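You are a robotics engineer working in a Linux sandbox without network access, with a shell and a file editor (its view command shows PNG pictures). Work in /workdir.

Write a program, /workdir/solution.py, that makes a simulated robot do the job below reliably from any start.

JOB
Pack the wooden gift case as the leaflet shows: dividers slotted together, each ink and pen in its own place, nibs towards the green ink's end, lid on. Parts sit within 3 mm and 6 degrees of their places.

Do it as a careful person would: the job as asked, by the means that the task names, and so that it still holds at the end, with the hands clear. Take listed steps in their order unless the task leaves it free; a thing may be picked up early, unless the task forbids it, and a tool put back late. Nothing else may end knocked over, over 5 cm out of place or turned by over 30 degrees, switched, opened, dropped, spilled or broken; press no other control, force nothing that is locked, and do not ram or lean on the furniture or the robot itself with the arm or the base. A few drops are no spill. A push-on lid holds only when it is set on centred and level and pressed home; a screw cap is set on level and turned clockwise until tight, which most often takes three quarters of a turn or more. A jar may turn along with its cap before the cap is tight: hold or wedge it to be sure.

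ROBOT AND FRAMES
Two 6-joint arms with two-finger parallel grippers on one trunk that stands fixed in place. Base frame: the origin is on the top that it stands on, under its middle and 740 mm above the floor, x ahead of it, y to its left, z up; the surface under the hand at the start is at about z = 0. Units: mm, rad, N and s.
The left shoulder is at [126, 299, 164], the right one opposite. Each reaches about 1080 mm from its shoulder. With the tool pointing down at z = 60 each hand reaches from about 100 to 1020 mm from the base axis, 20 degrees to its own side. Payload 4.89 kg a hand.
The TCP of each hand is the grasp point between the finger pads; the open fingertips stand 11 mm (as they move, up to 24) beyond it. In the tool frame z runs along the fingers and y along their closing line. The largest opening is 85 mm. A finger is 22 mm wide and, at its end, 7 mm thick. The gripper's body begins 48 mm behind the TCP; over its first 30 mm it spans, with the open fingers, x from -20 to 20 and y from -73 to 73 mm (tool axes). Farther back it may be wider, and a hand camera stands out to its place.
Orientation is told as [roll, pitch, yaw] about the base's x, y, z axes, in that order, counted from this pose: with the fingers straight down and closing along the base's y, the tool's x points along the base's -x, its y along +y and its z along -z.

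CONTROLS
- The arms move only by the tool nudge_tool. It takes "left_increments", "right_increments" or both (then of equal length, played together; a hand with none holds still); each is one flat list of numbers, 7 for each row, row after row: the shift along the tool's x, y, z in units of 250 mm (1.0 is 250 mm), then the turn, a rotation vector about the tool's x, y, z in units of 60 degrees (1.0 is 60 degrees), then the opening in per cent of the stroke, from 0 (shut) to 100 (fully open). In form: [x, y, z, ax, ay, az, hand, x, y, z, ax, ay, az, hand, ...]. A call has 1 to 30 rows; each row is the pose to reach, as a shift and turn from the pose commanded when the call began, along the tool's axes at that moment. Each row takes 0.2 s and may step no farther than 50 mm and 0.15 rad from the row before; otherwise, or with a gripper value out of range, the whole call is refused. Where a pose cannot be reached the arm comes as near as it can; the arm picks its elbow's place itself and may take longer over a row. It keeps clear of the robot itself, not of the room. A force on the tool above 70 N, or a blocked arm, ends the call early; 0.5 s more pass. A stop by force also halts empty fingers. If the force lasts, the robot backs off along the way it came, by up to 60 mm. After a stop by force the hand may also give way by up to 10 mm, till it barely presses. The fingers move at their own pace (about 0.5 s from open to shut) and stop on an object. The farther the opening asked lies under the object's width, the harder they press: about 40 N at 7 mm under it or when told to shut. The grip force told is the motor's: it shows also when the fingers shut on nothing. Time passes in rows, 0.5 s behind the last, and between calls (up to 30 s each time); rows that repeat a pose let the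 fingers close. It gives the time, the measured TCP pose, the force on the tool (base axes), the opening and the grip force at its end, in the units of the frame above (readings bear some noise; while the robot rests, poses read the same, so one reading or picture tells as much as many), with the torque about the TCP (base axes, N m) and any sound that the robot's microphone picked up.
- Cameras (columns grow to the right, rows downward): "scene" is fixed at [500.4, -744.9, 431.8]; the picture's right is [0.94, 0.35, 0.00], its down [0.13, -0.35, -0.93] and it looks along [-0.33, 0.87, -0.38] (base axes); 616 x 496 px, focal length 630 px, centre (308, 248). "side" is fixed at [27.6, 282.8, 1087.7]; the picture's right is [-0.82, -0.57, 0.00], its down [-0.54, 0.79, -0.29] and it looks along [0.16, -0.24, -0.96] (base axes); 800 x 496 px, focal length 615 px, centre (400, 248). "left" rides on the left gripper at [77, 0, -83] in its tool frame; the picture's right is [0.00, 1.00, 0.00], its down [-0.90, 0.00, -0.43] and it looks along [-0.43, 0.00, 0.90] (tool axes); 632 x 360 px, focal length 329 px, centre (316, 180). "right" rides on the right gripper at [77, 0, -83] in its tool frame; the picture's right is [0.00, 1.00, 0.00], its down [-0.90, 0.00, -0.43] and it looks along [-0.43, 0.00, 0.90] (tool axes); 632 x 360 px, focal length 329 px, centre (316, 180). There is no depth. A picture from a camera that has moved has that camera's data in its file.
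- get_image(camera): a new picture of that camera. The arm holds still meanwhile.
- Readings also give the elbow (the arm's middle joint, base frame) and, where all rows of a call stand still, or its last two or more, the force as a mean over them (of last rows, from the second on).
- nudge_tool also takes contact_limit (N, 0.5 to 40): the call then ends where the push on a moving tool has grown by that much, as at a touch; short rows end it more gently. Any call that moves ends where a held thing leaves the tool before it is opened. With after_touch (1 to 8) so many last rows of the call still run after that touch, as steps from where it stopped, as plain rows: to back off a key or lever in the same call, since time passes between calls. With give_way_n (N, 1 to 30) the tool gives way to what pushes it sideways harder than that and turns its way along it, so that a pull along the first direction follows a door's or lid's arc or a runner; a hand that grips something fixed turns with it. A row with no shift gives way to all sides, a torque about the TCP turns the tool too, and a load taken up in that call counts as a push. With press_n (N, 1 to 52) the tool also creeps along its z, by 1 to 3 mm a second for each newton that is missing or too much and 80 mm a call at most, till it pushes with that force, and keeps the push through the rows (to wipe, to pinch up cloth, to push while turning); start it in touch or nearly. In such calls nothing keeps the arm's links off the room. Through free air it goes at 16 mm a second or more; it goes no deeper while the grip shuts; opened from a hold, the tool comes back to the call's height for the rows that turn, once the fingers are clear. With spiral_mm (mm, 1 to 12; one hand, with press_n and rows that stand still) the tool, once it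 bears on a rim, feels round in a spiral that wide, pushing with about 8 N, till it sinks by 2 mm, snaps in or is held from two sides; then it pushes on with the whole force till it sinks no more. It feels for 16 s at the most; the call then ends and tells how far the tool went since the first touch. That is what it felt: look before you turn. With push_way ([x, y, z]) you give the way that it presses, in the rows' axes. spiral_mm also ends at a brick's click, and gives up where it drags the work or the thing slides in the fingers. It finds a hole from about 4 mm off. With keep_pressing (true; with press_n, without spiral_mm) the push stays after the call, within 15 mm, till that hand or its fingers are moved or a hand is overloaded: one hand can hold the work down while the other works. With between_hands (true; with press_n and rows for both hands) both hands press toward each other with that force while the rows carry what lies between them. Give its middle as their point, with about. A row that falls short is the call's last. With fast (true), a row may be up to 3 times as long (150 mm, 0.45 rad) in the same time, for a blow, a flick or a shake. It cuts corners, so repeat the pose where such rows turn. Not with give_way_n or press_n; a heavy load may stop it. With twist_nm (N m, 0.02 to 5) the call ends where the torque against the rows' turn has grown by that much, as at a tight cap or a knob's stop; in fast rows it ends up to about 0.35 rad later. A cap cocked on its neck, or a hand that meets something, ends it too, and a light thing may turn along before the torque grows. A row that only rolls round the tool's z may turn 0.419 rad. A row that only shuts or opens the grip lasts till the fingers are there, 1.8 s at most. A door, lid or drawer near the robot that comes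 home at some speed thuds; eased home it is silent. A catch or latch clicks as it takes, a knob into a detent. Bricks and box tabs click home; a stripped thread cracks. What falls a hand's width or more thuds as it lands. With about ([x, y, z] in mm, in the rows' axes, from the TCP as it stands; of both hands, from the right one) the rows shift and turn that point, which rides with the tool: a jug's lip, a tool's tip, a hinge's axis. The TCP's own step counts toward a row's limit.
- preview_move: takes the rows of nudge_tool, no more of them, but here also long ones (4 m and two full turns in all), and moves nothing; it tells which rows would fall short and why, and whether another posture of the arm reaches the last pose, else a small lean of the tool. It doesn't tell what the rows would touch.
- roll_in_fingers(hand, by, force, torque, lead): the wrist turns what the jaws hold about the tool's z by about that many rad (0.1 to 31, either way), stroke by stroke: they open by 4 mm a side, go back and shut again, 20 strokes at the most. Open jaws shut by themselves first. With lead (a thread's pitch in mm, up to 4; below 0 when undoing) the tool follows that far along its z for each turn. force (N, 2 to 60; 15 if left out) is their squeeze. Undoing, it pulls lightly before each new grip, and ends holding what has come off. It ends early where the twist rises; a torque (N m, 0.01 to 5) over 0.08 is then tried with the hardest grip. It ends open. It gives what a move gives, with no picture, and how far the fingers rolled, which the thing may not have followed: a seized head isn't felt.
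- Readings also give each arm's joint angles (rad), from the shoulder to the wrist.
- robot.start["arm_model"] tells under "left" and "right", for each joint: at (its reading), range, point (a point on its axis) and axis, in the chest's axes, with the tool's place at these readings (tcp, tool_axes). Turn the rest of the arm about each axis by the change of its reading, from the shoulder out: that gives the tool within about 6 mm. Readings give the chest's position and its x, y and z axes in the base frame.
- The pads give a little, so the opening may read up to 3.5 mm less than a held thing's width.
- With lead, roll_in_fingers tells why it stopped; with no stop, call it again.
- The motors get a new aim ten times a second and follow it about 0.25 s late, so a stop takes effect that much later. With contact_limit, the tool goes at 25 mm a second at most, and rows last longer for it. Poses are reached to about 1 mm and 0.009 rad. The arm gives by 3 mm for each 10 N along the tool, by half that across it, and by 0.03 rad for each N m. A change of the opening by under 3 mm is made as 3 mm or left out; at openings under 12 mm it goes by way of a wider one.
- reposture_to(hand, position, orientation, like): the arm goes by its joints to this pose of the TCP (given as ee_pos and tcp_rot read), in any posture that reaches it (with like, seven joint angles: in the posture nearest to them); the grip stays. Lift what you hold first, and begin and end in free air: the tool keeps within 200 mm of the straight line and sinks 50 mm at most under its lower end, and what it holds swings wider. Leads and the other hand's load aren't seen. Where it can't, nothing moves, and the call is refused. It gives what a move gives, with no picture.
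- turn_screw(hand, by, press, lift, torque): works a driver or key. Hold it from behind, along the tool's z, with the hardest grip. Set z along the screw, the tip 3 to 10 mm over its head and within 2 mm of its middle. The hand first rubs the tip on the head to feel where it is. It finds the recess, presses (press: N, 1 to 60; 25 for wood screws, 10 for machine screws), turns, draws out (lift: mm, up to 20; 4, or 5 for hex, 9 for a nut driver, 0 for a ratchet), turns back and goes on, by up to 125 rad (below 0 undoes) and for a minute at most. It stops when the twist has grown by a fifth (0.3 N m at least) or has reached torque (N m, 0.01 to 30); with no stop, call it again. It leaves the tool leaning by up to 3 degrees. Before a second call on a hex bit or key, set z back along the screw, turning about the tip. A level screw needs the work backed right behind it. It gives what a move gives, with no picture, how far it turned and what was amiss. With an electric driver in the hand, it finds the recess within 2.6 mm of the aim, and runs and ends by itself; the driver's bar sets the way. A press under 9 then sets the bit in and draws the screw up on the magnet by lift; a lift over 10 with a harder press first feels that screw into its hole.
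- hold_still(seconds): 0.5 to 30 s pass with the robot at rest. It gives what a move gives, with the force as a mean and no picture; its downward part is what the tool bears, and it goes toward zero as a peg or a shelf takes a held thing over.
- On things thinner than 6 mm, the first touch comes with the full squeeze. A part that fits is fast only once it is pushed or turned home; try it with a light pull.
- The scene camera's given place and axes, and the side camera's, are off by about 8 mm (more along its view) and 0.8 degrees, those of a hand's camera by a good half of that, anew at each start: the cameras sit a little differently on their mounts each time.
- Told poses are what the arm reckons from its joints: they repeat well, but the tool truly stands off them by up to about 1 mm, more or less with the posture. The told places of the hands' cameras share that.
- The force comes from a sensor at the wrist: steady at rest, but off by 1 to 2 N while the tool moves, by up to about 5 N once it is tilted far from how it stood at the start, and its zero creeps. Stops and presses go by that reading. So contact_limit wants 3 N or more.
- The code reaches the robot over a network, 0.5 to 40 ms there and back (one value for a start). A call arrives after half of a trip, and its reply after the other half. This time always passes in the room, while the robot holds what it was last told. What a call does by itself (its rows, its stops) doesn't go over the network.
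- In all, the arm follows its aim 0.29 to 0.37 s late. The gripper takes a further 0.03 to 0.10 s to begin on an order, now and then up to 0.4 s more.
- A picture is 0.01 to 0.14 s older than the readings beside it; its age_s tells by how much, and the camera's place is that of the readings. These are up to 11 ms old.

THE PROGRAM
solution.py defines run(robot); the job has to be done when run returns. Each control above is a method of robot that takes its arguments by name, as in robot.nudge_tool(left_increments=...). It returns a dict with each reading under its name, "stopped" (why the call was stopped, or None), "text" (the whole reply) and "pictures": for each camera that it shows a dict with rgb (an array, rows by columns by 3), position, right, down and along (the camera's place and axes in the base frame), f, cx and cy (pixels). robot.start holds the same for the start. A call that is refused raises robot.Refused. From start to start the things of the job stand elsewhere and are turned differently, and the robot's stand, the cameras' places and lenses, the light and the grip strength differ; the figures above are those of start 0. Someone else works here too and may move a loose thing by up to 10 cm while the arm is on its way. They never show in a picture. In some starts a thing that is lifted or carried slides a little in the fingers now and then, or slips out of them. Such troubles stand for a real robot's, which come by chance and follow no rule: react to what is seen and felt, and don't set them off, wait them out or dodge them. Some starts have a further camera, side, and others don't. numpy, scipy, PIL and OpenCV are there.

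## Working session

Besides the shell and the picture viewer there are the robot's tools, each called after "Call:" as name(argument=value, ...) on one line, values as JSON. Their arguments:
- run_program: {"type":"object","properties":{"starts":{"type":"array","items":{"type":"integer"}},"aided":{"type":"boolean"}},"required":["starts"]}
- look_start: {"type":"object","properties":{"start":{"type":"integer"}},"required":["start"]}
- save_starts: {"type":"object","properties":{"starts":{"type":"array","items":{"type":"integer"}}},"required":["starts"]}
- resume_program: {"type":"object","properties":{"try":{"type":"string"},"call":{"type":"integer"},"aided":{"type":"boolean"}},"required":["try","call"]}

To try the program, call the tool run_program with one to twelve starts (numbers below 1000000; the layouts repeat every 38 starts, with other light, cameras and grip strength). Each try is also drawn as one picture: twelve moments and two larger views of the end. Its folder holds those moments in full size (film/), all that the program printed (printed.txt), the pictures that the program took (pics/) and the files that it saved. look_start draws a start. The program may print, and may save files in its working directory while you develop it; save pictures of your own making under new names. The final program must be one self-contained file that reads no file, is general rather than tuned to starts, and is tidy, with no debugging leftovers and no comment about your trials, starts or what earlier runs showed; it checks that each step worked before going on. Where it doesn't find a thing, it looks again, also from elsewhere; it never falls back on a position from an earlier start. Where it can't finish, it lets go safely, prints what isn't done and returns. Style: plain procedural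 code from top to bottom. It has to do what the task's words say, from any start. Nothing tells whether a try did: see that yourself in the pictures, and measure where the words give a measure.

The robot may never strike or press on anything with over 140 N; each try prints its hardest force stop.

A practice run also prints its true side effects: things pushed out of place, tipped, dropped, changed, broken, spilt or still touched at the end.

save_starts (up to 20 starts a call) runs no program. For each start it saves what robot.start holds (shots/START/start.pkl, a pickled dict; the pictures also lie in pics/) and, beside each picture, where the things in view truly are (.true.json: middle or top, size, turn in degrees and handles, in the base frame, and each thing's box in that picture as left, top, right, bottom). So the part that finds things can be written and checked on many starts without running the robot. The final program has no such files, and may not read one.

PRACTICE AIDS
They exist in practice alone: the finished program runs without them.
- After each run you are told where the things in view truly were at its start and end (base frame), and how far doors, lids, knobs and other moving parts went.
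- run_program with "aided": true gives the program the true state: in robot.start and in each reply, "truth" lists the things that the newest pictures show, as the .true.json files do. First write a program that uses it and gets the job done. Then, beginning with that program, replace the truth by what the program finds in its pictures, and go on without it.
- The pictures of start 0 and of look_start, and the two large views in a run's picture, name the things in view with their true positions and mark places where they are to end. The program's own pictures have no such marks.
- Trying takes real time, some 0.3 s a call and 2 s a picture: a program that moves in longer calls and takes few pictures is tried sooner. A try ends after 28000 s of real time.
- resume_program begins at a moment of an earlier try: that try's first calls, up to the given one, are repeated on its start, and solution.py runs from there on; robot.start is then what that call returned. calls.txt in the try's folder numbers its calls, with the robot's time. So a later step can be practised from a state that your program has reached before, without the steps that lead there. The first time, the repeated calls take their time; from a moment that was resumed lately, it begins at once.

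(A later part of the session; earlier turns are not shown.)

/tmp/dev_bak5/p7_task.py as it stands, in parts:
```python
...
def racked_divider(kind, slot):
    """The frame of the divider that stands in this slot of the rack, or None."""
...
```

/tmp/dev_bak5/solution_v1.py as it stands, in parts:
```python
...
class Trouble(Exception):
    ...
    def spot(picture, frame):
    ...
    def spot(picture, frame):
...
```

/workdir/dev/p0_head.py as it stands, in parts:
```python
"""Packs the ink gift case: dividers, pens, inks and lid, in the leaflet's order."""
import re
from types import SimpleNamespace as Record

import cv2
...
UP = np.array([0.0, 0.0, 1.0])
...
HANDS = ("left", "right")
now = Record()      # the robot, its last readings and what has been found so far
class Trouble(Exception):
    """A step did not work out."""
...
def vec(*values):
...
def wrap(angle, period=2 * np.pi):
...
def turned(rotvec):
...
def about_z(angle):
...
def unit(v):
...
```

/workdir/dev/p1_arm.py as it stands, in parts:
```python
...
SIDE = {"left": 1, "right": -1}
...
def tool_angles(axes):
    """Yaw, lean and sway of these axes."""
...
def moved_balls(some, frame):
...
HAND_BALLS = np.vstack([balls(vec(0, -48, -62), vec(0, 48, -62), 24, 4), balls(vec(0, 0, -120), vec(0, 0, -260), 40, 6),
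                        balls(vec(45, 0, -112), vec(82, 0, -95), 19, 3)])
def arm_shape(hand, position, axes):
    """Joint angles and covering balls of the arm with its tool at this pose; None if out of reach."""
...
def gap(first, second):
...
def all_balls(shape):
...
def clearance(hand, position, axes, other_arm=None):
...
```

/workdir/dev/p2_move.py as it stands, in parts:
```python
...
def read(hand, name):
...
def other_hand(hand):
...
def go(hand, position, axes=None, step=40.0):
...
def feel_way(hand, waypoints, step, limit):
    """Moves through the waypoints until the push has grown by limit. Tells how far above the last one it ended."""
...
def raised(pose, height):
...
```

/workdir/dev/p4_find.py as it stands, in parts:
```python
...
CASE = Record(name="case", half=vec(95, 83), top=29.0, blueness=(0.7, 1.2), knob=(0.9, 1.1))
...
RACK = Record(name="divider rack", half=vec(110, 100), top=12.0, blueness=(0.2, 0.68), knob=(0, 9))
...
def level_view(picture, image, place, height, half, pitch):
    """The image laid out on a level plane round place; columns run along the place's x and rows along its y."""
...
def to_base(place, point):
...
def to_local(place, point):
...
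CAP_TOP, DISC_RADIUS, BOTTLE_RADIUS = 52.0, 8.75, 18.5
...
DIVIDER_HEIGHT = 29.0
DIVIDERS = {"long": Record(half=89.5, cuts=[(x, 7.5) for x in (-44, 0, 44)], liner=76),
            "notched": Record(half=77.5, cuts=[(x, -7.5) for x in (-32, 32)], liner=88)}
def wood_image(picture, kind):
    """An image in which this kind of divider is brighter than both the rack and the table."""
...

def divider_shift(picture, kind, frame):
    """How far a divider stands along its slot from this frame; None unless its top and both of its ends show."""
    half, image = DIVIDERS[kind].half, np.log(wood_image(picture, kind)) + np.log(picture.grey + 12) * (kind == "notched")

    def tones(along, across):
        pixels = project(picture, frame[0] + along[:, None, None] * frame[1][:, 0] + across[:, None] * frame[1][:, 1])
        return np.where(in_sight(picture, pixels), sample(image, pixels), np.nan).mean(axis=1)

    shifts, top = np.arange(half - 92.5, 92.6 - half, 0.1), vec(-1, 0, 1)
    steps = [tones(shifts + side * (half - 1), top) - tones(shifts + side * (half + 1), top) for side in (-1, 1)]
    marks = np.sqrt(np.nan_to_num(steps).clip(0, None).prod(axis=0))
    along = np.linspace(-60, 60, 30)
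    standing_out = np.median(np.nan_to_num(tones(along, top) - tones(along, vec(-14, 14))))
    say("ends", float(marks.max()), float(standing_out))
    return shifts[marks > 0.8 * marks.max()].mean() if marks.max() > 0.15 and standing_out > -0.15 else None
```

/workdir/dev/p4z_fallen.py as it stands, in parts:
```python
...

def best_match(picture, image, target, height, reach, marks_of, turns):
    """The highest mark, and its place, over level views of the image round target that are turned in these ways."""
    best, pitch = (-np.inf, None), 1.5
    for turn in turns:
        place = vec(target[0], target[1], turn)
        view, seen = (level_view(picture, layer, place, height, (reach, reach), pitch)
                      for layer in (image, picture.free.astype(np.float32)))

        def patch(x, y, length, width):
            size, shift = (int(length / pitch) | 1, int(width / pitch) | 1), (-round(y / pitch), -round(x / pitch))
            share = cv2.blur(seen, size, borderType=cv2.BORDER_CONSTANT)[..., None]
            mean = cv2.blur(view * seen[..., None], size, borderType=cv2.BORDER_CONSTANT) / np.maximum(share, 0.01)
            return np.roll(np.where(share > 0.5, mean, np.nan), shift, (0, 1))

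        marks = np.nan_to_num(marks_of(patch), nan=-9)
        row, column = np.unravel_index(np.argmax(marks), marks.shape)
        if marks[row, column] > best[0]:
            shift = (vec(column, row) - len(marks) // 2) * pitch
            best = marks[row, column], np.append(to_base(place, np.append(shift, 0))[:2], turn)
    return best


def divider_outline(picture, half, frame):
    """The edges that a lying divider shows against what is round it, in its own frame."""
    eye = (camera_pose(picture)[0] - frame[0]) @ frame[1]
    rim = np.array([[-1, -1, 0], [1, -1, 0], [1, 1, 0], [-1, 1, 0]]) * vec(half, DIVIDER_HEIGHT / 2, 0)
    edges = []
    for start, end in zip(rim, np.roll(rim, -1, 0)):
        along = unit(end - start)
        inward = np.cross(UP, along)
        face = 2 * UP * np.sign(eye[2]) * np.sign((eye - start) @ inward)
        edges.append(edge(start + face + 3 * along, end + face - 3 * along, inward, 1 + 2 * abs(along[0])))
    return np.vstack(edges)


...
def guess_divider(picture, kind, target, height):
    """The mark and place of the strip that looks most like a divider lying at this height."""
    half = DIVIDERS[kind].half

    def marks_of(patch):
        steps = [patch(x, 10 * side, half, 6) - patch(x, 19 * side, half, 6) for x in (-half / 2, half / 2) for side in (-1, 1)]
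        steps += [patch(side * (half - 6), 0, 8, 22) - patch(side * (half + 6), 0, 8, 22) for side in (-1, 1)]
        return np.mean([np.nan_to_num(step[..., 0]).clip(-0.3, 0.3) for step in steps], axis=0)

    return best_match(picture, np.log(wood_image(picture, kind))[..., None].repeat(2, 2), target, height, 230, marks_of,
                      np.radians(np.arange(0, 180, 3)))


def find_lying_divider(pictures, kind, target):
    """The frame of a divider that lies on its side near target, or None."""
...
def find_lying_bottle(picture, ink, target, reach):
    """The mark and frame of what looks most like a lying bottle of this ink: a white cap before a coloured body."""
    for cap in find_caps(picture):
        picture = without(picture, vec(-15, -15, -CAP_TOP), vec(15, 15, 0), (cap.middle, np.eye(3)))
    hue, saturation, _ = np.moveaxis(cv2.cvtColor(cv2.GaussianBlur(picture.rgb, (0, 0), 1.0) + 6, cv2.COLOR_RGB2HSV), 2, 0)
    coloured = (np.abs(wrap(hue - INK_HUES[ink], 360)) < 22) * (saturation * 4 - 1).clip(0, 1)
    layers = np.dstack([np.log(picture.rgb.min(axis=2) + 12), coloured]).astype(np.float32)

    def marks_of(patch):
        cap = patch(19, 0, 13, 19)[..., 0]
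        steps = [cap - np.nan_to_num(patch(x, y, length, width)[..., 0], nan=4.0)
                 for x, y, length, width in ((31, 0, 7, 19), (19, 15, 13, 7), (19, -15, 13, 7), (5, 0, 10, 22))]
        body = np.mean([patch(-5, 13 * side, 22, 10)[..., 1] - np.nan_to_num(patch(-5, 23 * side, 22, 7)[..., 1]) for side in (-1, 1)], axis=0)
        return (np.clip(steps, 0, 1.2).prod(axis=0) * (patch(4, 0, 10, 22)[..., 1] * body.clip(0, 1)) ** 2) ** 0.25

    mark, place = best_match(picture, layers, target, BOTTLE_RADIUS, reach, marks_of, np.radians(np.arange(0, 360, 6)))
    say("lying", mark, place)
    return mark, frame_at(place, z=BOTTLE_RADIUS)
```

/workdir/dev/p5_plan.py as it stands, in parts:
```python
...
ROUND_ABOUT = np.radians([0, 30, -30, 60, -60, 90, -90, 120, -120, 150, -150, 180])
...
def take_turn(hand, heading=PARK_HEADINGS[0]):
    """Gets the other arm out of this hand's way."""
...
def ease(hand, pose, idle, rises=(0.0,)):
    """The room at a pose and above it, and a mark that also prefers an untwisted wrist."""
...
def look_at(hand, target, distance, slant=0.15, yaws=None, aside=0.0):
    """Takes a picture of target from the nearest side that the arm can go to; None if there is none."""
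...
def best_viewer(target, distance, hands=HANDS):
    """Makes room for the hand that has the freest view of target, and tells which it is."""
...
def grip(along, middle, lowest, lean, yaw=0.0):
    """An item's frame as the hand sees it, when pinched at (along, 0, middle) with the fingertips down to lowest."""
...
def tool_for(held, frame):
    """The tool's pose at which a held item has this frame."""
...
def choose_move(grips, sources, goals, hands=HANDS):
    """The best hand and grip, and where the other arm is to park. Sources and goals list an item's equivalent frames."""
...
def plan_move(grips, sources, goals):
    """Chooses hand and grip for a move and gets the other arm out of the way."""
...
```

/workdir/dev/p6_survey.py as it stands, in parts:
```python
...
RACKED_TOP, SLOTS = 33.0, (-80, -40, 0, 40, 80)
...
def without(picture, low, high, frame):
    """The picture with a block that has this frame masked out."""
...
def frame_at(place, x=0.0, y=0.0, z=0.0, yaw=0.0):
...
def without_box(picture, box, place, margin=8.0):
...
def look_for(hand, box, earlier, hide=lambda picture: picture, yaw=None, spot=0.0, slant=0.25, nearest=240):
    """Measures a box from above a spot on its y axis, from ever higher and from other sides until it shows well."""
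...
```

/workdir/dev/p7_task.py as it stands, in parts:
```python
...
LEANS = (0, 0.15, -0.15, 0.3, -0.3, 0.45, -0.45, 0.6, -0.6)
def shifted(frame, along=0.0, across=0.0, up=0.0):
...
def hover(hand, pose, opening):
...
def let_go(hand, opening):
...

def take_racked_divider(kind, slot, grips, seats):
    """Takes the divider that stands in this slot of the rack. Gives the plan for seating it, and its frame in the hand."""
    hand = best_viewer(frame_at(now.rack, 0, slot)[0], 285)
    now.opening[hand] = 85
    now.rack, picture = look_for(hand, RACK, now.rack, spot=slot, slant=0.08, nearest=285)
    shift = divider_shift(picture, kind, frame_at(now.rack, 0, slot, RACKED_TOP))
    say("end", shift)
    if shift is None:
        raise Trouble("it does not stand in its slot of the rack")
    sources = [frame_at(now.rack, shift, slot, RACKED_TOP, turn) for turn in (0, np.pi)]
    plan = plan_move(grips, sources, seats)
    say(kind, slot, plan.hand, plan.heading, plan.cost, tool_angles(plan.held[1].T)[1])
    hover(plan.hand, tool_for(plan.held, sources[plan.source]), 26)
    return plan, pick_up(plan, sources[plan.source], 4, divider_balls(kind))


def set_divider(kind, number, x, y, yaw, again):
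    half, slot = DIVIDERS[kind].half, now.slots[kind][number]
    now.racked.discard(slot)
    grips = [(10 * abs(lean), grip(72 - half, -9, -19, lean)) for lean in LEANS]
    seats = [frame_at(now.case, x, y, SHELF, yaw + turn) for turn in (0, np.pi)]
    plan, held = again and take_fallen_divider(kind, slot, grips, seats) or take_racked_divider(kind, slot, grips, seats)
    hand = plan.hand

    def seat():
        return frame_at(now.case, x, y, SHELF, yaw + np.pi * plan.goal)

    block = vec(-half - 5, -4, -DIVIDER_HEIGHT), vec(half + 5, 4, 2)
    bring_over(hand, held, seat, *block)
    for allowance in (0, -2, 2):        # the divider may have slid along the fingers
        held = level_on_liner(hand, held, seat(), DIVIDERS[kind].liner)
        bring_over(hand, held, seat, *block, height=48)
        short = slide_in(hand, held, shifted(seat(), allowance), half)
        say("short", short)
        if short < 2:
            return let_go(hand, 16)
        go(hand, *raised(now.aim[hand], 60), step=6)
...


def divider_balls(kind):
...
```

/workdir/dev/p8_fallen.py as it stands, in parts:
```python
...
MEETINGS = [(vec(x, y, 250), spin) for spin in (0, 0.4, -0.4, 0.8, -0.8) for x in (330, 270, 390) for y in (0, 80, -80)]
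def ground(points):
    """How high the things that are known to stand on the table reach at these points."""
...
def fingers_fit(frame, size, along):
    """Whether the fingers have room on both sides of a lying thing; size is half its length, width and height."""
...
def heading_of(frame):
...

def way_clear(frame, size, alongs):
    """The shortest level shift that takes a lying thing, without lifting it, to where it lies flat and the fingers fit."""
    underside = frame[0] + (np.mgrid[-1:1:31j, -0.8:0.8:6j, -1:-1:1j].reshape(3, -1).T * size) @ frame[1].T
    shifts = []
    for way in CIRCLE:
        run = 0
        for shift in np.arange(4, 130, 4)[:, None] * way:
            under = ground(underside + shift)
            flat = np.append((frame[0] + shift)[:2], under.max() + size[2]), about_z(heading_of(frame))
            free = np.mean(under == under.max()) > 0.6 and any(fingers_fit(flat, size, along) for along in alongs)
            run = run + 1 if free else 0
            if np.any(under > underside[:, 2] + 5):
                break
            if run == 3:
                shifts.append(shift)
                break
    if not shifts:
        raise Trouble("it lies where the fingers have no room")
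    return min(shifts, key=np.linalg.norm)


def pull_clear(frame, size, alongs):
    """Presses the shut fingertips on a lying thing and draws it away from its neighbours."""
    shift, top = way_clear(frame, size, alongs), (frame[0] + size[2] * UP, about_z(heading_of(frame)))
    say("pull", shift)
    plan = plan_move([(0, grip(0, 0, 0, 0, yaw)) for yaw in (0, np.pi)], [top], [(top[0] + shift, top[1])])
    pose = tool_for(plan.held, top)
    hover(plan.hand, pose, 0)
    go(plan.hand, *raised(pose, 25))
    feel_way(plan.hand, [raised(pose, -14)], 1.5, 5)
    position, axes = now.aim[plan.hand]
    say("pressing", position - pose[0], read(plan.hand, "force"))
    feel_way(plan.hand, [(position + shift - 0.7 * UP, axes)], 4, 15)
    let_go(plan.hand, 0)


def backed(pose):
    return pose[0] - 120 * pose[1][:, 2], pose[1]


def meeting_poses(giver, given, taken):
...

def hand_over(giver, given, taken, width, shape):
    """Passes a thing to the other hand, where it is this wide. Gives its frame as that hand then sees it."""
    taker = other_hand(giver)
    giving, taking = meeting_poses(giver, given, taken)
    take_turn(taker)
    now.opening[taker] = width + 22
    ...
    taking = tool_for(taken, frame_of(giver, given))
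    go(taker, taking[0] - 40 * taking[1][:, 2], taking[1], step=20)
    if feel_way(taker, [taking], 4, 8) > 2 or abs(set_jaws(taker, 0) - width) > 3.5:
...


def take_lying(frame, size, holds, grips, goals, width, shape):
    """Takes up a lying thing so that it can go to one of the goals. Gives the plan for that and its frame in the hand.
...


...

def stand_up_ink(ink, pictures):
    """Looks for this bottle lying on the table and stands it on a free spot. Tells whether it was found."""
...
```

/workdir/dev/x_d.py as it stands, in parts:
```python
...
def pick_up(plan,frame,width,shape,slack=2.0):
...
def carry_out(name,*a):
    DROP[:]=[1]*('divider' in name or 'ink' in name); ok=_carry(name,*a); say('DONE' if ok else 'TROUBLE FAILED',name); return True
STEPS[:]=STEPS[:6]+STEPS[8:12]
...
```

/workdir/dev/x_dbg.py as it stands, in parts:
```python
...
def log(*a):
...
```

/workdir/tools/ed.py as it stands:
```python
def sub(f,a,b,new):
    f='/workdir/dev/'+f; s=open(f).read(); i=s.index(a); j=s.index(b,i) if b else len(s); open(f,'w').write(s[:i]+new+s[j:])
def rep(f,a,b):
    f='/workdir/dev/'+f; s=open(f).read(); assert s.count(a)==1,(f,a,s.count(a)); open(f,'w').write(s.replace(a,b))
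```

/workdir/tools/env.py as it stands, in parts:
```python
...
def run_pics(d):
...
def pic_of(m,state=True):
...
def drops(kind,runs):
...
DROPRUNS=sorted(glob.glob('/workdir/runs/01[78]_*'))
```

```bash
cd /workdir && grep -vE "STEP|PREVIEW" runs/025_start15/log.txt | cut -c1-260 | awk '!/ends|end None/' | sed -n '1,14p'; echo ...; grep -A40 -m1 "red ink" runs/025_start15/log.txt | grep -vE "STEP|PREVIEW" | cut -c1-200; echo; grep -A200 -m1 "TROUBLE red ink" runs/025_start11/log.txt | grep -E "lying|lies|take|meeting|TROUBLE|DONE|#" | cut -c1-200
```

```text
[92 105s] [1.2  1.15 0.83 0.82 0.84]
[92 105s] DONE finding the things
[95 106s] end -0.05
[95 106s] long -80 left 1.2 1.32 0.0
[103 120s] TROUBLE long divider 1 DROPPED on purpose
[115 136s] lying 0.85
[115 136s] lies [416.14 302.02  14.23] -89.02 [0.   0.03 1.  ] [([417.0, 301.0, 14.0], -89.0, 90)]
[115 136s] take left 1.52 1.75
[121 154s] meeting 25
REACH 131 out of reach, approached as far as the arm can: row 4 (row 4: joint 6 at its end (1 is at the shoulder); short by 20.0 mm and 0.0 rad) right joints allow a turn about the tool's z of: [0.0, -6.109] ch
[131 175s] TROUBLE long divider 1 the right arm was stopped on its way (out of reach)
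[150 205s] lying 0.82
[150 205s] lies [415.07 301.51  14.36] -89.33 [-0.01 -0.01  1.  ] [([416.0, 300.0, 14.0], -89.0, 90)]
[150 205s] take left 1.44 1.75
...
  SLID #705 small red ink bottle [-13.   19.7  73. ] tilt 41 z 140 w 0.0
  #705 r p[ 356.9 -262.3  140.3] F[-0.6 -0.5 -1.3] M[ 0.08 -0.09  0.  ] w0.0 g25.6 stopped in row 9 (right hand): the held thing left the tool; the commanded pose is now the 
[705 1159s] TROUBLE red ink it slipped out of the fingers
  SLID #707 small red ink bottle [-196.3 -320.8   -1.6] tilt 90 z 165 w 0.0
[708 1162s] cap None
  SLID #710 small red ink bottle [136.3 337.9  54.2] tilt 90 z 195 w 0.0
[711 1166s] lying 0.8684383 [ 382.46 -222.19    0.94]
  SLID #713 small red ink bottle [ 55.  -40.  -47.8] tilt 90 z 130 w 0.0
[714 1170s] lying 0.8699273 [ 379.45 -225.53    0.84]
[714 1170s] lies [ 379.45 -225.53   18.5 ] 48.0 [([383.0, -225.0, 19.0], 145.0, 90)]
[714 1170s] take right 2.34 1.75
[720 1182s] meeting 25
[741 1225s] red left 0.5 0.15 0.0
[753 1239s] TROUBLE red ink DROPPED on purpose
[756 1241s] cap None
[759 1243s] lying 0.73995596 [ 334.77 -182.85    5.03]
[762 1248s] lying 0.87929994 [ 332.45 -175.71    5.03]
[762 1248s] lies [ 332.45 -175.71   18.5 ] -72.0 [([334.0, -178.0, 19.0], 15.0, 90)]
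[762 1248s] take left 2.34 1.75
[768 1259s] meeting 25
[790 1306s] red right 0.5 0.15 0.0
[803 1321s] case [-0.72  0.05] -2.71 0.82 0.38
[806 1329s] short -0.5
[809 1332s] cap [ 0.3  -0.08 57.5 ]
[809 1332s] DONE red ink
[809 1332s] orange right 0.5 0.15 0.0
[813 1337s] TROUBLE orange ink it is not where it was seen before
[816 1342s] cap None
[819 1346s] orange right 0.5 0.15 0.0
[831 1360s] TROUBLE orange ink DROPPED on purpose
[834 1364s] cap None
[837 1368s] lying 0.017767003 [ 528.84 -223.97    4.5 ]
[840 1372s] lying 0.932783 [ 510.79 -412.61    5.34]
[843 1377s] lying 0.97063905 [ 509.03 -410.19    5.34]
[843 1377s] lies [ 509.03 -410.19   18.5 ] -54.0 [([511.0, -412.0, 19.0], 36.0, 90)]
[843 1377s] take right 2.34 1.75
[849 1387s] meeting 25

[658 1100s] TROUBLE red ink DROPPED on purpose
[683 1131s] DONE red ink
[697 1153s] TROUBLE orange ink DROPPED on purpose
[722 1184s] DONE orange ink
[734 1199s] TROUBLE yellow ink DROPPED on purpose
[740 1202s] lying 0.35816014 [411.22 189.56   1.26]
[743 1208s] lying 0.40159944 [400.25 271.56   0.52]
[746 1211s] lying 0.9510531 [ 507.79 -116.9     5.65]
[749 1215s] lying 1.0246985 [ 505.36 -115.14    5.65]
[749 1215s] lies [ 505.36 -115.14   18.5 ] -36.0 [([505.0, -115.0, 19.0], 59.0, 90)]
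[749 1215s] take left 2.34 1.75
[755 1226s] meeting 25
[796 1301s] DONE yellow ink
[808 1317s] TROUBLE green ink DROPPED on purpose
[814 1321s] lying 0.6522246 [ 349.11 -231.36    4.82]
[817 1326s] lying 0.70724034 [ 346.71 -227.27    4.92]
[817 1326s] lies [ 346.71 -227.27   18.5 ] -78.0 [([349.0, -228.0, 19.0], -175.0, 90)]
[817 1326s] take left 3.94 0.15
[825 1343s] meeting 25
[866 1419s] DONE green ink
```

```bash
cd /workdir && python3 - <<'E'
exec(open('/workdir/tools/ed.py').read())
sub('p4z_fallen.py','def best_match','def divider_outline','''def patches(picture, image, place, height, reach, pitch):
    """A function that gives, for each spot of a level view, the image's mean over a patch at some offset from that spot."""
    view, seen = (level_view(picture, layer, place, height, (reach, reach), pitch) for layer in (image, picture.free.astype(np.float32)))

    def patch(x, y, length, width):
        size, shift = (int(length / pitch) | 1, int(width / pitch) | 1), (-round(y / pitch), -round(x / pitch))
        share = cv2.blur(seen, size, borderType=cv2.BORDER_CONSTANT)
        mean = cv2.blur(view * seen, size, borderType=cv2.BORDER_CONSTANT) / np.maximum(share, 0.01)
        return np.roll(np.where(share > 0.5, mean, np.nan), shift, (0, 1))

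    return patch


def best_match(layers, target, height, reach, marks_of, turns):
    """The highest mark round target, and its place, over these turns. Each layer is a picture and an image made from it."""
    best, pitch = (-np.inf, None), 1.5
    for turn in turns:
        place = vec(target[0], target[1], turn)
        marks = np.nan_to_num(marks_of(*(patches(*layer, place, height, reach, pitch) for layer in layers)), nan=-9)
        row, column = np.unravel_index(np.argmax(marks), marks.shape)
        if marks[row, column] > best[0]:
            shift = (vec(column, row) - len(marks) // 2) * pitch
            best = marks[row, column], np.append(to_base(place, np.append(shift, 0))[:2], turn)
    return best


def find_standing_divider(pictures, kind, slot):
    """The frame of a divider that leans in a slot of the rack or stands on its edge beside one, or None."""
    half, fits = DIVIDERS[kind].half, []

    def marks_of(*views):
        def step(first, second):
            return np.mean([np.nan_to_num(patch(*first) - patch(*second)).clip(0, 0.5) for patch in views], axis=0)

        steps = [step((side * half / 2, 0, half, 3), (side * half / 2, 6 * across, half, 3)) for side in (-1, 1) for across in (-1, 1)]
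        steps += [step((side * (half - 3), 0, 4, 3), (side * (half + 3), 0, 4, 3)) for side in (-1, 1)]
        return np.prod(steps, axis=0) ** (1 / 6)

    for height in (RACKED_TOP, RACK.top + DIVIDER_HEIGHT):
        fits.append((*best_match([(picture, top_image(picture, kind)) for picture in pictures], frame_at(now.rack, 0, slot)[0],
                                 height, 150, marks_of, now.rack[2] + np.radians(np.arange(-15, 15.1))), height))
    mark, place, height = max(fits, key=lambda fit: fit[0])
    say("standing", float(mark), place, height)
    if mark < 0.15:
        return None
    along, across, _ = to_local(now.rack, frame_at(place)[0])
    if height == RACKED_TOP:
        return frame_at(now.rack, along, min(SLOTS, key=lambda other: abs(other - across)), height)
    return frame_at(place, z=height)


''')
rep('p4z_fallen.py','np.nan_to_num(step[..., 0]).clip(-0.3, 0.3)','np.nan_to_num(step).clip(-0.3, 0.3)')
rep('p4z_fallen.py','''best_match(picture, np.log(wood_image(picture, kind))[..., None].repeat(2, 2), target, height, 230, marks_of,
                      np.radians(np.arange(0, 180, 3)))''','''best_match([(picture, np.log(wood_image(picture, kind)))], target, height, 230, marks_of, np.radians(np.arange(0, 180, 3)))''')
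sub('p4z_fallen.py','    layers = np.dstack','    say("lying", mark, place)','''    layers = [(picture, np.log(picture.rgb.min(axis=2) + 12)), (picture, coloured.astype(np.float32))]

    def marks_of(white, colour):
        steps = [white(19, 0, 13, 19) - np.nan_to_num(white(*beside), nan=4.0)
                 for beside in ((31, 0, 7, 19), (19, 15, 13, 7), (19, -15, 13, 7), (5, 0, 10, 22))]
        body = np.mean([colour(-5, 13 * side, 22, 10) - np.nan_to_num(colour(-5, 23 * side, 22, 7)) for side in (-1, 1)], axis=0)
        return (np.clip(steps, 0, 1.2).prod(axis=0) * (colour(4, 0, 10, 22) * body.clip(0, 1)) ** 2) ** 0.25

    mark, place = best_match(layers, target, BOTTLE_RADIUS, reach, marks_of, np.radians(np.arange(0, 360, 6)))
''')
rep('p4_find.py','''def divider_shift(picture, kind, frame):''','''def top_image(picture, kind):
    """An image in which a standing divider's lit top stands out from its own sides as well."""
    return np.log(wood_image(picture, kind)) + np.log(picture.grey + 12) * (kind == "notched")


def divider_shift(picture, kind, frame):''')
rep('p4_find.py','half, image = DIVIDERS[kind].half, np.log(wood_image(picture, kind)) + np.log(picture.grey + 12) * (kind == "notched")','half, image = DIVIDERS[kind].half, top_image(picture, kind)')
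E
cat > /tmp/ts.py <<'E'
exec(open('/workdir/tools/env.py').read())
import time
out=[]
def say(*a): out.append(a)
def masked(ps,slots):
    for o in slots: ps=[without(p,vec(-92,-3,12),vec(92,3,34),frame_at(now.rack,0,o)) for p in ps]
    return [without_box(p,CASE,now.case,2) for p in ps]
def test(name,ms,kind,slot):
    ps=[pic_of(m) for m in ms]; T=[k for k in ms[0].truth if 'divider' in k['name']]
    loc=[(to_local(now.rack,np.array(k['centre'])),k) for k in T]
    cand=[(l,k) for l,k in loc if kind in k['name']]; l,k=min(cand,key=lambda c:abs(c[0][1]-slot)-30*(c[1]['tilt']>3 or c[0][2]>22)*(abs(c[0][1]-slot)<30))
    others=[s for s in SLOTS if s!=slot and any(abs(q[1]-s)<4 and abs(q[2]-19)<2 for q,_ in loc)]
    out.clear(); t=time.time(); f=find_standing_divider(masked(ps,others),kind,slot)
    print(name,kind,slot,'true',l.round(),k['tilt'],round(wrap(k['yaw']-np.degrees(now.rack[2]),180)),'mark %.2f'%out[0][1],out[0][3],to_local(now.rack,np.append(out[0][2][:2],0))[:2].round(1),round(np.degrees(out[0][2][2]-now.rack[2])),'%.1fs'%(time.time()-t))
for d,t,ms in drops('set_divider',DROPRUNS):
    kind=t.split("'")[1]; slot=int(re.findall(r'-?\d+',t.split(',')[1])[-1]); test(d[-8:],ms,kind,slot)
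for d,rngs in (('025_start11',[(103,113,'long',-80),(117,126,'long',-80),(130,140,'long',-80),(363,372,'notched',0),(376,385,'notched',0)]),):
    M=run_pics('/workdir/runs/'+d)
    for a,b,kind,slot in rngs: test(d,[m for m in M if a<=m.n<=b][-3:],kind,slot)
E
python3 /tmp/ts.py
```

```text
7_start3 long -80 true [ -27. -116.   26.] 91 -5 mark 0.16 33.0 [  8.8 -76.5] 3 0.7s
7_start3 long -40 true [ -5. -19.  14.] 90 -2 mark 0.23 33.0 [-12.1 -37.2] 1 0.7s
7_start3 notched 0 true [ 4. 38. 25.] 145 0 mark 0.20 41.0 [ 15.7 -97.8] 10 0.7s
7_start3 notched 80 true [-1. 81. 19.] 0 0 mark 0.35 33.0 [ 0. 80.] 0 0.7s
_start11 long -80 true [  7. -80.  23.] 3 0 mark 0.40 33.0 [  6. -80.] 0 0.7s
_start11 long -40 true [ -0. -40.  19.] 0 0 mark 0.47 33.0 [  0. -40.] 0 0.7s
_start11 notched 0 true [-2. 12. 14.] 90 5 mark 0.23 33.0 [-31.4 -80.5] -1 0.7s
_start11 notched 40 true [ 0. 58. 14.] 90 -1 mark 0.26 41.0 [ 53.1 -79.1] 1 0.7s
_start11 notched 80 true [ 0. 59. 14.] 90 1 mark 0.24 33.0 [-18.9 102.1] 6 0.7s
_start15 long -80 true [ -1. -81.  19.] 0 0 mark 0.44 33.0 [  0. -80.] 0 0.7s
_start15 long -40 true [ -1. -41.  19.] 0 0 mark 0.43 33.0 [ -0. -40.] 0 0.7s
_start15 notched 0 true [-2. -1. 19.] 0 0 mark 0.37 33.0 [-1.5  0. ] 0 0.7s
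_start15 notched 40 true [ 4. 62. 14.] 90 0 mark 0.21 33.0 [  54.7 -102.8] 5 0.7s
_start16 long -80 true [ -0. -80.  19.] 0 0 mark 0.45 33.0 [ -0. -80.] 0 0.7s
_start16 long -40 true [  1. -51.  14.] 90 0 mark 0.17 41.0 [-10.5 -50.5] 0 0.7s
_start16 notched 0 true [ 1. -1. 19.] 0 0 mark 0.37 33.0 [ 0.  -1.5] 0 0.7s
_start16 notched 40 true [ 2. 40. 19.] 0 0 mark 0.37 33.0 [-0. 40.] 0 0.7s
_start16 notched 80 true [14. 87. 14.] 90 -6 mark 0.24 41.0 [20.2 87.3] -5 0.7s
_start17 long -80 true [  0. -37.  19.] 15 0 mark 0.20 33.0 [ 19.3 -93.8] -1 0.8s
_start17 notched 80 true [ 1. 80. 19.] 0 0 mark 0.34 33.0 [-0. 80.] 0 0.7s
8_start6 long -80 true [  2. -91.  14.] 90 18 mark 0.18 41.0 [  6.7 -87.5] 15 0.7s
8_start6 long -40 true [ -1. -40.  19.] 0 0 mark 0.44 33.0 [ -0. -40.] 0 0.7s
8_start6 notched 0 true [ 1. 14. 14.] 90 1 mark 0.18 33.0 [ 40.7 -95.3] 1 0.7s
025_start11 long -80 true [  2. -93.  27.] 0 0 mark 0.41 41.0 [  1.5 -92. ] 0 0.7s
025_start11 long -80 true [  2. -93.  27.] 0 0 mark 0.47 41.0 [  1.3 -92. ] -1 0.7s
025_start11 long -80 true [  2. -93.  27.] 0 0 mark 0.40 41.0 [  1.3 -92. ] -1 0.7s
025_start11 notched 0 true [-1.  3. 19.] 15 0 mark 0.35 33.0 [-0.  6.] 0 0.8s
025_start11 notched 0 true [-1.  3. 19.] 15 0 mark 0.33 33.0 [-0.  6.] 0 0.7s
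```

```bash
cd /workdir && python3 - <<'E'
exec(open('/workdir/tools/ed.py').read())
rep('p4z_fallen.py','    if mark < 0.15:\n','    if mark < 0.3:\n')
sub('p8_fallen.py','def way_clear','def backed','''def way_clear(frame, size, alongs):
    """The shortest lengthwise shift, in mm, that takes a lying thing over level ground to where the fingers fit."""
    def underside(low, high, width):
        return frame[0] + np.mgrid[low:high:40j, -width:width:6j, -size[2]:-size[2]:1j].reshape(3, -1).T @ frame[1].T

    shifts = []
    for way in (-1, 1):
        body = np.vstack([underside(-size[0], size[0], 0.8 * size[1]), underside(-way * size[0], -way * (size[0] + 30), 7)])
        run = 0
        for shift in way * np.arange(0, 130, 4):
            step = shift * about_z(heading_of(frame))[:, 0]
            if np.any(ground(body + step) > body[:, 2] + 5):
                break
            run = run + 1 if any(fingers_fit((frame[0] + step, frame[1]), size, along) for along in alongs) else 0
            if run == 3:
                shifts.append(shift)
                break
    if not shifts:
        raise Trouble("it lies where the fingers have no room")
    return min(shifts, key=abs)


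def push_clear(frame, size, alongs):
    """Sets the shut fingertips down behind a lying thing's end and pushes it out from between its neighbours."""
    shift = way_clear(frame, size, alongs)
    start = shifted(frame, -np.sign(shift) * (size[0] + 17), 0, -size[2] / 2)[0], about_z(heading_of(frame))
    end = shifted(start, shift + 6 * np.sign(shift))
    say("push", shift)
    plan = plan_move([(10 * abs(lean), grip(0, 0, 0, lean, yaw)) for lean in LEANS for yaw in (0, np.pi)], [start], [end])
    pose = tool_for(plan.held, start)
    hover(plan.hand, pose, 0)
    go(plan.hand, *raised(pose, 25))
    short = feel_way(plan.hand, [raised(pose, -3)], 2, 5) - 3
    say("behind", short, read(plan.hand, "force"))
    if short < 2:
        go(plan.hand, *raised(now.aim[plan.hand], 0.8))
        feel_way(plan.hand, [(now.aim[plan.hand][0] + end[0] - start[0], pose[1])], 4, 12)
    let_go(plan.hand, 0)


''')
sub('p8_fallen.py','def backed','def hand_over','''def backed(pose, distance=120.0):
    return pose[0] - distance * pose[1][:, 2], pose[1]


def choose_meeting(giver, given, taken):
    """The best poses at which both hands hold one thing, each leaning in from its own side, with these grips."""
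    hands, best = (giver, other_hand(giver)), Record(cost=np.inf)
    down, apart = unit(given[1][2] + taken[1][2]), unit(given[1][2] - taken[1][2])
    for point, spin in MEETINGS:
        way = about_z(spin) @ vec(0, -SIDE[giver], 0)
        frame = point, np.column_stack([-UP, way, np.cross(way, UP)]) @ np.array([down, apart, np.cross(down, apart)])
        poses = tool_for(given, frame), tool_for(taken, frame)
        shapes = [arm_shape(hand, *pose) for hand, pose in zip(hands, poses)]
        if None not in shapes and gap(shapes[0].gripper, shapes[1].gripper) > 15:
            room, mark = np.min([ease(hand, backed(pose, distance), all_balls(other)[:-len(HAND_BALLS)])
                                 for hand, pose, other in zip(hands, poses, shapes[::-1]) for distance in (0, 60, 120)], axis=0)
            if room > 3 and (25 - mark) / 4 < best.cost:
                best = Record(cost=(25 - mark) / 4, giver=giver, given=given, taken=taken, poses=poses)
    return best


''')
sub('p8_fallen.py','def hand_over','    take_turn(taker)','''def hand_over(meeting, given, width, shape):
    """Passes a thing to the other hand, where it is this wide. Gives its frame as that hand then sees it."""
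    giver, taker, taken, (giving, taking) = meeting.giver, other_hand(meeting.giver), meeting.taken, meeting.poses
''')
rep('p8_fallen.py','best = Record(cost=(25 - mark) / 4, giver=giver, given=given, taken=taken, poses=poses)','best = Record(cost=(25 - mark) / 4, giver=giver, taken=taken, poses=poses)')
rep('p8_fallen.py','go(taker, taking[0] - 40 * taking[1][:, 2], taking[1], step=20)','go(taker, *backed(taking, 40), step=20)')
sub('p8_fallen.py','def take_lying','def stand_up_ink','''def within(outer, inner):
    """A frame that is given within another one, as seen from where that one is given."""
    return outer[0] + outer[1] @ inner[0], outer[1] @ inner[1]


def take_lying(frame, size, holds, grips, goals, width, shape):
    """Takes up a lying thing so that it can go to one of the goals. Gives the plan for that and its frame in the hand.
    Each hold is a place along it to pinch, and the frame that it has for standing, seen from its lying frame."""
    free = [(along, standing) for along, standing in holds if fingers_fit(frame, size, along)]
    if not free:
        push_clear(frame, size, [along for along, _ in holds])
        raise Trouble("it had to be pushed clear of its neighbours")
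    options = []
    for giver in HANDS:
        second = choose_move(grips, goals, goals, [other_hand(giver)])
        for (along, standing), yaw in product(free, (0, np.pi)):
            pinches = [(15 * abs(lean), grip(along, 0, -7 - size[2] / 2, lean, yaw)) for lean in LEANS]
            first = choose_move(pinches, [frame], [frame], [giver])
            if first.cost + second.cost < np.inf:
                options.append((first, choose_meeting(giver, within(first.held, standing), second.held), second, standing))
    options = [(sum(plan.cost for plan in option[:3]), *option) for option in options if option[1].cost < np.inf]
    if not options:
        raise Trouble("it lies where the hands cannot take it up")
    _, first, meeting, second, standing = min(options, key=lambda option: option[0])
    say("take", first.hand, first.cost, meeting.cost, second.cost, tool_angles(first.held[1].T)[1], tool_angles(second.held[1].T)[1])
    take_turn(first.hand, first.heading)
    hover(first.hand, tool_for(first.held, frame), 2 * size[1] + 12)
    given = within(pick_up(first, frame, 2 * size[1], moved_balls(shape, standing), slack=7), standing)
    held = hand_over(meeting, given, width, shape)
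    now.taken_from = tool_for(held, goals[second.goal])
    take_turn(second.hand, second.heading)
    return second, held


def take_fallen_divider(kind, slot, grips, seats):
    """Looks from three sides for a divider that has fallen, and takes it up; None if none is seen."""
    target = (frame_at(now.rack, 0, slot)[0] if now.lost_at is None else now.lost_at) * [1, 1, 0] + RACK.top * UP
    hand, half = best_viewer(target, 280), DIVIDERS[kind].half
    now.opening[hand], yaw = 85, tool_angles(now.aim[hand][1])[0]
    pictures = [look_at(hand, target, 280, slant, yaw + turn + ROUND_ABOUT) for turn, slant in ((0, 0.05), (1.5, 0.4), (-1.5, 0.4))]
    pictures = [picture for picture in pictures if picture is not None]
    for other in now.racked:
        pictures = [without(picture, vec(-92, -3, RACK.top), vec(92, 3, RACKED_TOP + 1), frame_at(now.rack, 0, other))
                    for picture in pictures]
    say("truth", [(to_local(now.rack, np.array(k["centre"])).round().tolist(), round(wrap(k["yaw"] - np.degrees(now.rack[2]), 180)), k["tilt"]) for k in now.robot.last if kind in k["name"] and np.hypot(*(np.array(k["centre"]) - target)[:2]) < 60])
    frame = find_lying_divider(pictures, kind, target)
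    if frame is None:
        frame = find_standing_divider([without_box(picture, CASE, now.case, 2) for picture in pictures], kind, slot)
        return frame and take_standing_divider(kind, frame, grips, seats)
    roll = np.arcsin(frame[1][2, 1])
    say("lies", to_local(now.rack, frame[0]), np.degrees(heading_of(frame) - now.rack[2]), frame[1][2])
    now.lost_at, frame = frame[0], (frame[0], frame[1] @ turned([-roll * (abs(roll) < 0.2), 0, 0]))
    holds = [(end * (half - 13), (vec(0, DIVIDER_HEIGHT / 2, 0), np.array([[end, 0, 0], [0, 0, 1], [0, -end, 0]]))) for end in (-1, 1)]
    plan, held = take_lying(frame, vec(half, DIVIDER_HEIGHT / 2, 2), holds, grips, seats, 4, divider_balls(kind))
    homes = [tool_for(held, frame_at(now.rack, 0, slot, RACKED_TOP, turn)) for turn in (0, np.pi)]
    now.taken_from, now.lost_at = max(homes, key=lambda pose: clearance(plan.hand, *pose)), None
    return plan, held


''')
sub('p7_task.py','def take_racked_divider','def set_divider','''def racked_divider(kind, slot):
    """The frame of the divider that stands in this slot of the rack."""
    hand = best_viewer(frame_at(now.rack, 0, slot)[0], 285)
    now.opening[hand] = 85
    now.rack, picture = look_for(hand, RACK, now.rack, spot=slot, slant=0.08, nearest=285)
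    shift = divider_shift(picture, kind, frame_at(now.rack, 0, slot, RACKED_TOP))
    say("end", shift)
    if shift is None:
        raise Trouble("it does not stand in its slot of the rack")
    return frame_at(now.rack, shift, slot, RACKED_TOP)


def take_standing_divider(kind, frame, grips, seats):
    """Takes a divider by its top. Gives the plan for seating it, and its frame in the hand."""
    sources = [frame, (frame[0], frame[1] @ about_z(np.pi))]
    plan = plan_move(grips, sources, seats)
    say(kind, plan.hand, plan.heading, plan.cost, tool_angles(plan.held[1].T)[1])
    hover(plan.hand, tool_for(plan.held, sources[plan.source]), 26)
    return plan, pick_up(plan, sources[plan.source], 4, divider_balls(kind))


''')
rep('p7_task.py','''    plan, held = again and take_fallen_divider(kind, slot, grips, seats) or take_racked_divider(kind, slot, grips, seats)
''','''    taken = take_fallen_divider(kind, slot, grips, seats) if again else None
    plan, held = taken or take_standing_divider(kind, racked_divider(kind, slot), grips, seats)
''')
rep('p0_head.py','import re\n','import re\nfrom itertools import product\n')
E
sed -i "s/say('DONE' if ok else 'TROUBLE FAILED',name); return True/say('DONE' if ok else 'TROUBLE FAILED',name); return ok/; s/^STEPS\[:\]=.*/STEPS[:]=STEPS[:6]/" dev/x_d.py && ./build.sh x_d
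```

```text
(no output)
```

Call:
run_program(starts=[11,15], aided=true)

```text
start 11: the program ran to its end; ended at 213 s after 166 calls; force stops 0; side effects: none; picture: runs/026_start11/film.png
truly, at the start (base frame, mm): wooden gift case middle [329.0, -15.0, 18.0], turned -165.0 degrees; long divider middle [365.0, 200.0, 19.0], turned -90.0 degrees; long divider middle [405.0, 200.0, 19.0], turned -90.0 degrees; notched divider middle [245.0, 200.0, 19.0], turned -90.0 degrees; notched divider middle [285.0, 200.0, 19.0], turned -90.0 degrees; notched divider middle [325.0, 200.0, 19.0], turned -90.0 degrees; small red ink bottle middle [188.0, -175.0, 26.0], turned 16.0 degrees; small orange ink bottle middle [280.0, -177.0, 26.0], turned -110.0 degrees; small yellow ink bottle middle [482.0, -100.0, 26.0], turned 99.0 degrees; small green ink bottle middle [347.0, -214.0, 26.0], turned 91.0 degrees; small teal ink bottle middle [440.0, -287.0, 26.0], turned 59.0 degrees; small blue ink bottle middle [306.0, -463.0, 26.0], turned 98.0 degrees; small purple ink bottle middle [122.0, 2.0, 26.0], turned 83.0 degrees; small pink ink bottle middle [131.0, -288.0, 26.0], turned 160.0 degrees; blue gift pen middle [466.0, 255.0, 23.0], turned -92.0 degrees; red gift pen middle [512.0, 240.0, 23.0], turned -90.0 degrees
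truly, at the end (base frame, mm): wooden gift case middle [329.0, -15.0, 18.0], turned -165.0 degrees; long divider middle [365.0, 200.0, 19.0], turned -90.0 degrees; long divider middle [385.0, 202.0, 14.0], turned -93.0 degrees; notched divider middle [245.0, 200.0, 19.0], turned -90.0 degrees; notched divider middle [285.0, 200.0, 19.0], turned -90.0 degrees; notched divider middle [325.0, 200.0, 19.0], turned -90.0 degrees; small red ink bottle middle [188.0, -175.0, 26.0], turned 16.0 degrees; small orange ink bottle middle [280.0, -177.0, 26.0], turned -110.0 degrees; small yellow ink bottle middle [482.0, -100.0, 26.0], turned 99.0 degrees; small green ink bottle middle [347.0, -214.0, 26.0], turned 91.0 degrees; small teal ink bottle middle [440.0, -287.0, 26.0], turned 59.0 degrees; small blue ink bottle middle [306.0, -463.0, 26.0], turned 98.0 degrees; small purple ink bottle middle [122.0, 2.0, 26.0], turned 83.0 degrees; small pink ink bottle middle [131.0, -288.0, 26.0], turned 160.0 degrees; blue gift pen middle [466.0, 255.0, 23.0], turned -92.0 degrees; red gift pen middle [512.0, 240.0, 23.0], turned -90.0 degrees
long divider 1: DROPPED on purpose
long divider 1: it lies where the fingers have no room
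long divider 1: it lies where the fingers have no room
long divider 1: it lies where the fingers have no room
long divider 1: it lies where the fingers have no room
long divider 1: it lies where the fingers have no room
long divider 1: it lies where the fingers have no room
Not done: long divider 1, long divider 2, notched divider 1, notched divider 2, notched divider 3

start 15: the program ran to its end; ended at 785 s after 490 calls; force stops 0; side effects: none; picture: runs/026_start15/film.png
truly, at the start (base frame, mm): wooden gift case middle [199.0, 75.0, 18.0], turned -57.0 degrees; long divider middle [365.0, 300.0, 19.0], turned -90.0 degrees; long divider middle [405.0, 300.0, 19.0], turned -90.0 degrees; notched divider middle [245.0, 300.0, 19.0], turned -90.0 degrees; notched divider middle [285.0, 300.0, 19.0], turned -90.0 degrees; notched divider middle [325.0, 300.0, 19.0], turned -90.0 degrees; small red ink bottle middle [357.0, -262.0, 26.0], turned 53.0 degrees; small orange ink bottle middle [498.0, -400.0, 26.0], turned 113.0 degrees; small yellow ink bottle middle [487.0, -27.0, 26.0], turned 174.0 degrees; small green ink bottle middle [428.0, 31.0, 26.0], turned -83.0 degrees; small teal ink bottle middle [275.0, -127.0, 26.0], turned -39.0 degrees; small blue ink bottle middle [143.0, -260.0, 26.0], turned 158.0 degrees; small purple ink bottle middle [223.0, -297.0, 26.0], turned 25.0 degrees; small pink ink bottle middle [493.0, 47.0, 26.0], turned 73.0 degrees; blue gift pen middle [469.0, 359.0, 23.0], turned -88.0 degrees; red gift pen middle [512.0, 340.0, 23.0], turned -90.0 degrees
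truly, at the end (base frame, mm): wooden gift case middle [194.0, 70.0, 18.0], turned -57.0 degrees; long divider middle [221.0, 88.0, 20.0], turned 123.0 degrees; long divider middle [167.0, 53.0, 20.0], turned 123.0 degrees; notched divider middle [218.0, 34.0, 20.0], turned 33.0 degrees; notched divider middle [170.0, 108.0, 20.0], turned 32.0 degrees; notched divider middle [194.0, 71.0, 20.0], turned 33.0 degrees; small red ink bottle middle [357.0, -262.0, 26.0], turned 53.0 degrees; small orange ink bottle middle [498.0, -400.0, 26.0], turned 113.0 degrees; small yellow ink bottle middle [487.0, -27.0, 26.0], turned 174.0 degrees; small green ink bottle middle [428.0, 31.0, 26.0], turned -83.0 degrees; small teal ink bottle middle [275.0, -127.0, 26.0], turned -39.0 degrees; small blue ink bottle middle [143.0, -260.0, 26.0], turned 158.0 degrees; small purple ink bottle middle [223.0, -297.0, 26.0], turned 25.0 degrees; small pink ink bottle middle [493.0, 47.0, 26.0], turned 73.0 degrees; blue gift pen middle [469.0, 359.0, 23.0], turned -88.0 degrees; red gift pen middle [512.0, 340.0, 23.0], turned -90.0 degrees
long divider 1: DROPPED on purpose
long divider 2: DROPPED on purpose
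long divider 2: it had to be pushed clear of its neighbours
notched divider 1: it does not stand in its slot of the rack
notched divider 1: DROPPED on purpose
notched divider 1: the right hand could not take it over
notched divider 2: DROPPED on purpose
notched divider 2: it had to be pushed clear of its neighbours
notched divider 3: DROPPED on purpose
The case is packed and closed.
```

```bash
cd /workdir && grep -vE "STEP|PREVIEW|ends|\] case" runs/026_start11/log.txt | cut -c1-200 | sed -n '3,12p'; echo; grep -vE "STEP|PREVIEW|ends|\] case" runs/026_start15/log.txt | cut -c1-200 | sed -n '3,200p'
```

```text
[94 104s] end 0.05
[94 104s] long left 1.2 0.36 0.0
[102 119s] TROUBLE long divider 1 DROPPED on purpose
[113 132s] truth [([0.0, -40.0, 19.0], 0, 0), ([2.0, -60.0, 14.0], -3, 90)]
[113 132s] lying 0.86
[113 132s] lies [  1.81 -60.44  14.09] -2.75 [ 0.01 -0.08  1.  ]
[113 132s] TROUBLE long divider 1 it lies where the fingers have no room
[123 146s] truth [([0.0, -40.0, 19.0], 0, 0), ([2.0, -60.0, 14.0], -3, 90)]
[123 146s] lying 0.91
[123 146s] lies [  2.57 -60.66  14.07] -2.94 [-0.    0.01  1.  ]

[95 103s] end 0.15
[95 103s] long left 1.2 1.29 0.0
[103 116s] TROUBLE long divider 1 DROPPED on purpose
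[115 133s] truth [([-1.0, -41.0, 19.0], 0, 0), ([-1.0, -101.0, 14.0], 0, 106)]
[115 133s] lying 0.88
[115 133s] lies [   0.34 -100.48   14.64] -179.48 [-0.   -0.29  0.96]
[115 133s] take left 5.77 1.08 1.75 0.0 0.0
[143 186s] touch -0.14
[149 194s] wall -2.36
[150 199s] short -0.91
[152 203s] DONE long divider 1
[158 211s] end -0.15
[158 211s] long left 0.5 0.15 0.0
[166 224s] TROUBLE long divider 2 DROPPED on purpose
[178 241s] truth [([-2.0, -28.0, 14.0], 8, 90)]
[178 241s] lying 0.81
[178 241s] lies [ -0.79 -27.17  14.28] 7.73 [-0.   -0.09  1.  ]
[178 241s] push -28
[182 251s] behind -0.6 [-0.7 -1.1  0.7]
[186 259s] TROUBLE long divider 2 it had to be pushed clear of its neighbours
[198 276s] truth [([-29.0, -32.0, 14.0], 8, 90)]
[198 276s] lying 0.83
[198 276s] lies [-28.18 -31.23  14.71] 7.83 [ 0.01 -0.14  0.99]
[198 276s] take left 1.33 0.33 1.75 0.0 0.0
[225 327s] touch -0.03
[231 334s] wall -2.27
[232 339s] short -0.76
[234 343s] DONE long divider 2
[240 351s] end None
[240 351s] TROUBLE notched divider 1 it does not stand in its slot of the rack
[250 362s] truth [([-1.0, 39.0, 19.0], 0, 0), ([-1.0, 2.0, 19.0], 0, 15)]
[250 362s] lying 0.41
[250 362s] standing 0.31 [318.26 301.24   1.55] 33.0
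[250 362s] notched left 0.5 0.28 0.0
[258 381s] TROUBLE notched divider 1 DROPPED on purpose
[270 398s] truth [([-1.0, 38.0, 19.0], 0, 0), ([-0.0, 8.0, 14.0], 10, 90)]
[270 398s] lying 0.8
[270 398s] lies [ 1.41  8.99 14.18] 9.87 [-0.01 -0.02  1.  ]
[270 398s] take left 1.26 0.32 1.88 0.0 0.0
[289 437s] TROUBLE notched divider 1 the right hand could not take it over
[306 462s] truth [([-1.0, 38.0, 19.0], 0, 0), ([2.0, 7.0, 14.0], 9, 90)]
[306 462s] lying 0.78
[306 462s] lies [ 2.43  8.27 14.5 ] 9.25 [0.02 0.   1.  ]
[306 462s] take left 1.73 0.32 1.88 0.0 0.0
[333 512s] touch -0.11
[339 520s] wall -2.33
[340 525s] short -0.5
[342 528s] DONE notched divider 1
[348 536s] end -0.1
[348 536s] notched left 0.5 1.65 0.15
[356 550s] TROUBLE notched divider 2 DROPPED on purpose
[366 561s] truth [([-1.0, 79.0, 19.0], 0, 0), ([-1.0, 52.0, 14.0], 2, 90)]
[366 561s] lying 0.77
[366 561s] lies [-0.72 52.8  15.13] 1.22 [0.03 0.04 1.  ]
[366 561s] push -48
[370 571s] behind -3.23 [ 1.3 -0.4  0.1]
  SLID #374 notched divider [-43.8  -0.2  64.1] tilt 0 z 119 w 0.0
[374 579s] TROUBLE notched divider 2 it had to be pushed clear of its neighbours
[384 590s] truth [([-1.0, 79.0, 19.0], 0, 0), ([-52.0, 51.0, 14.0], 1, 90)]
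[384 590s] lying 0.79
[384 590s] lies [-51.14  51.58  13.65] 0.97 [-0.01  0.03  1.  ]
[384 590s] take left 1.26 0.32 2.41 0.0 0.0
[413 645s] touch -0.39
[419 652s] wall -2.49
[420 657s] short -0.33
[422 661s] DONE notched divider 2
[429 676s] end -0.35
[429 676s] notched left 0.5 3.15 -0.3
[438 694s] TROUBLE notched divider 3 DROPPED on purpose
[449 709s] truth [([-2.0, 68.0, 14.0], -4, 90)]
[449 709s] lying 0.82
[449 709s] lies [-0.63 69.57 14.13] -183.99 [-0.01 -0.04  1.  ]
[449 709s] take left 2.27 1.06 1.75 0.0 0.0
[477 762s] touch 0.23
[483 769s] wall -2.7
[484 774s] short -0.47
[486 778s] DONE notched divider 3
[490 784s] END
```

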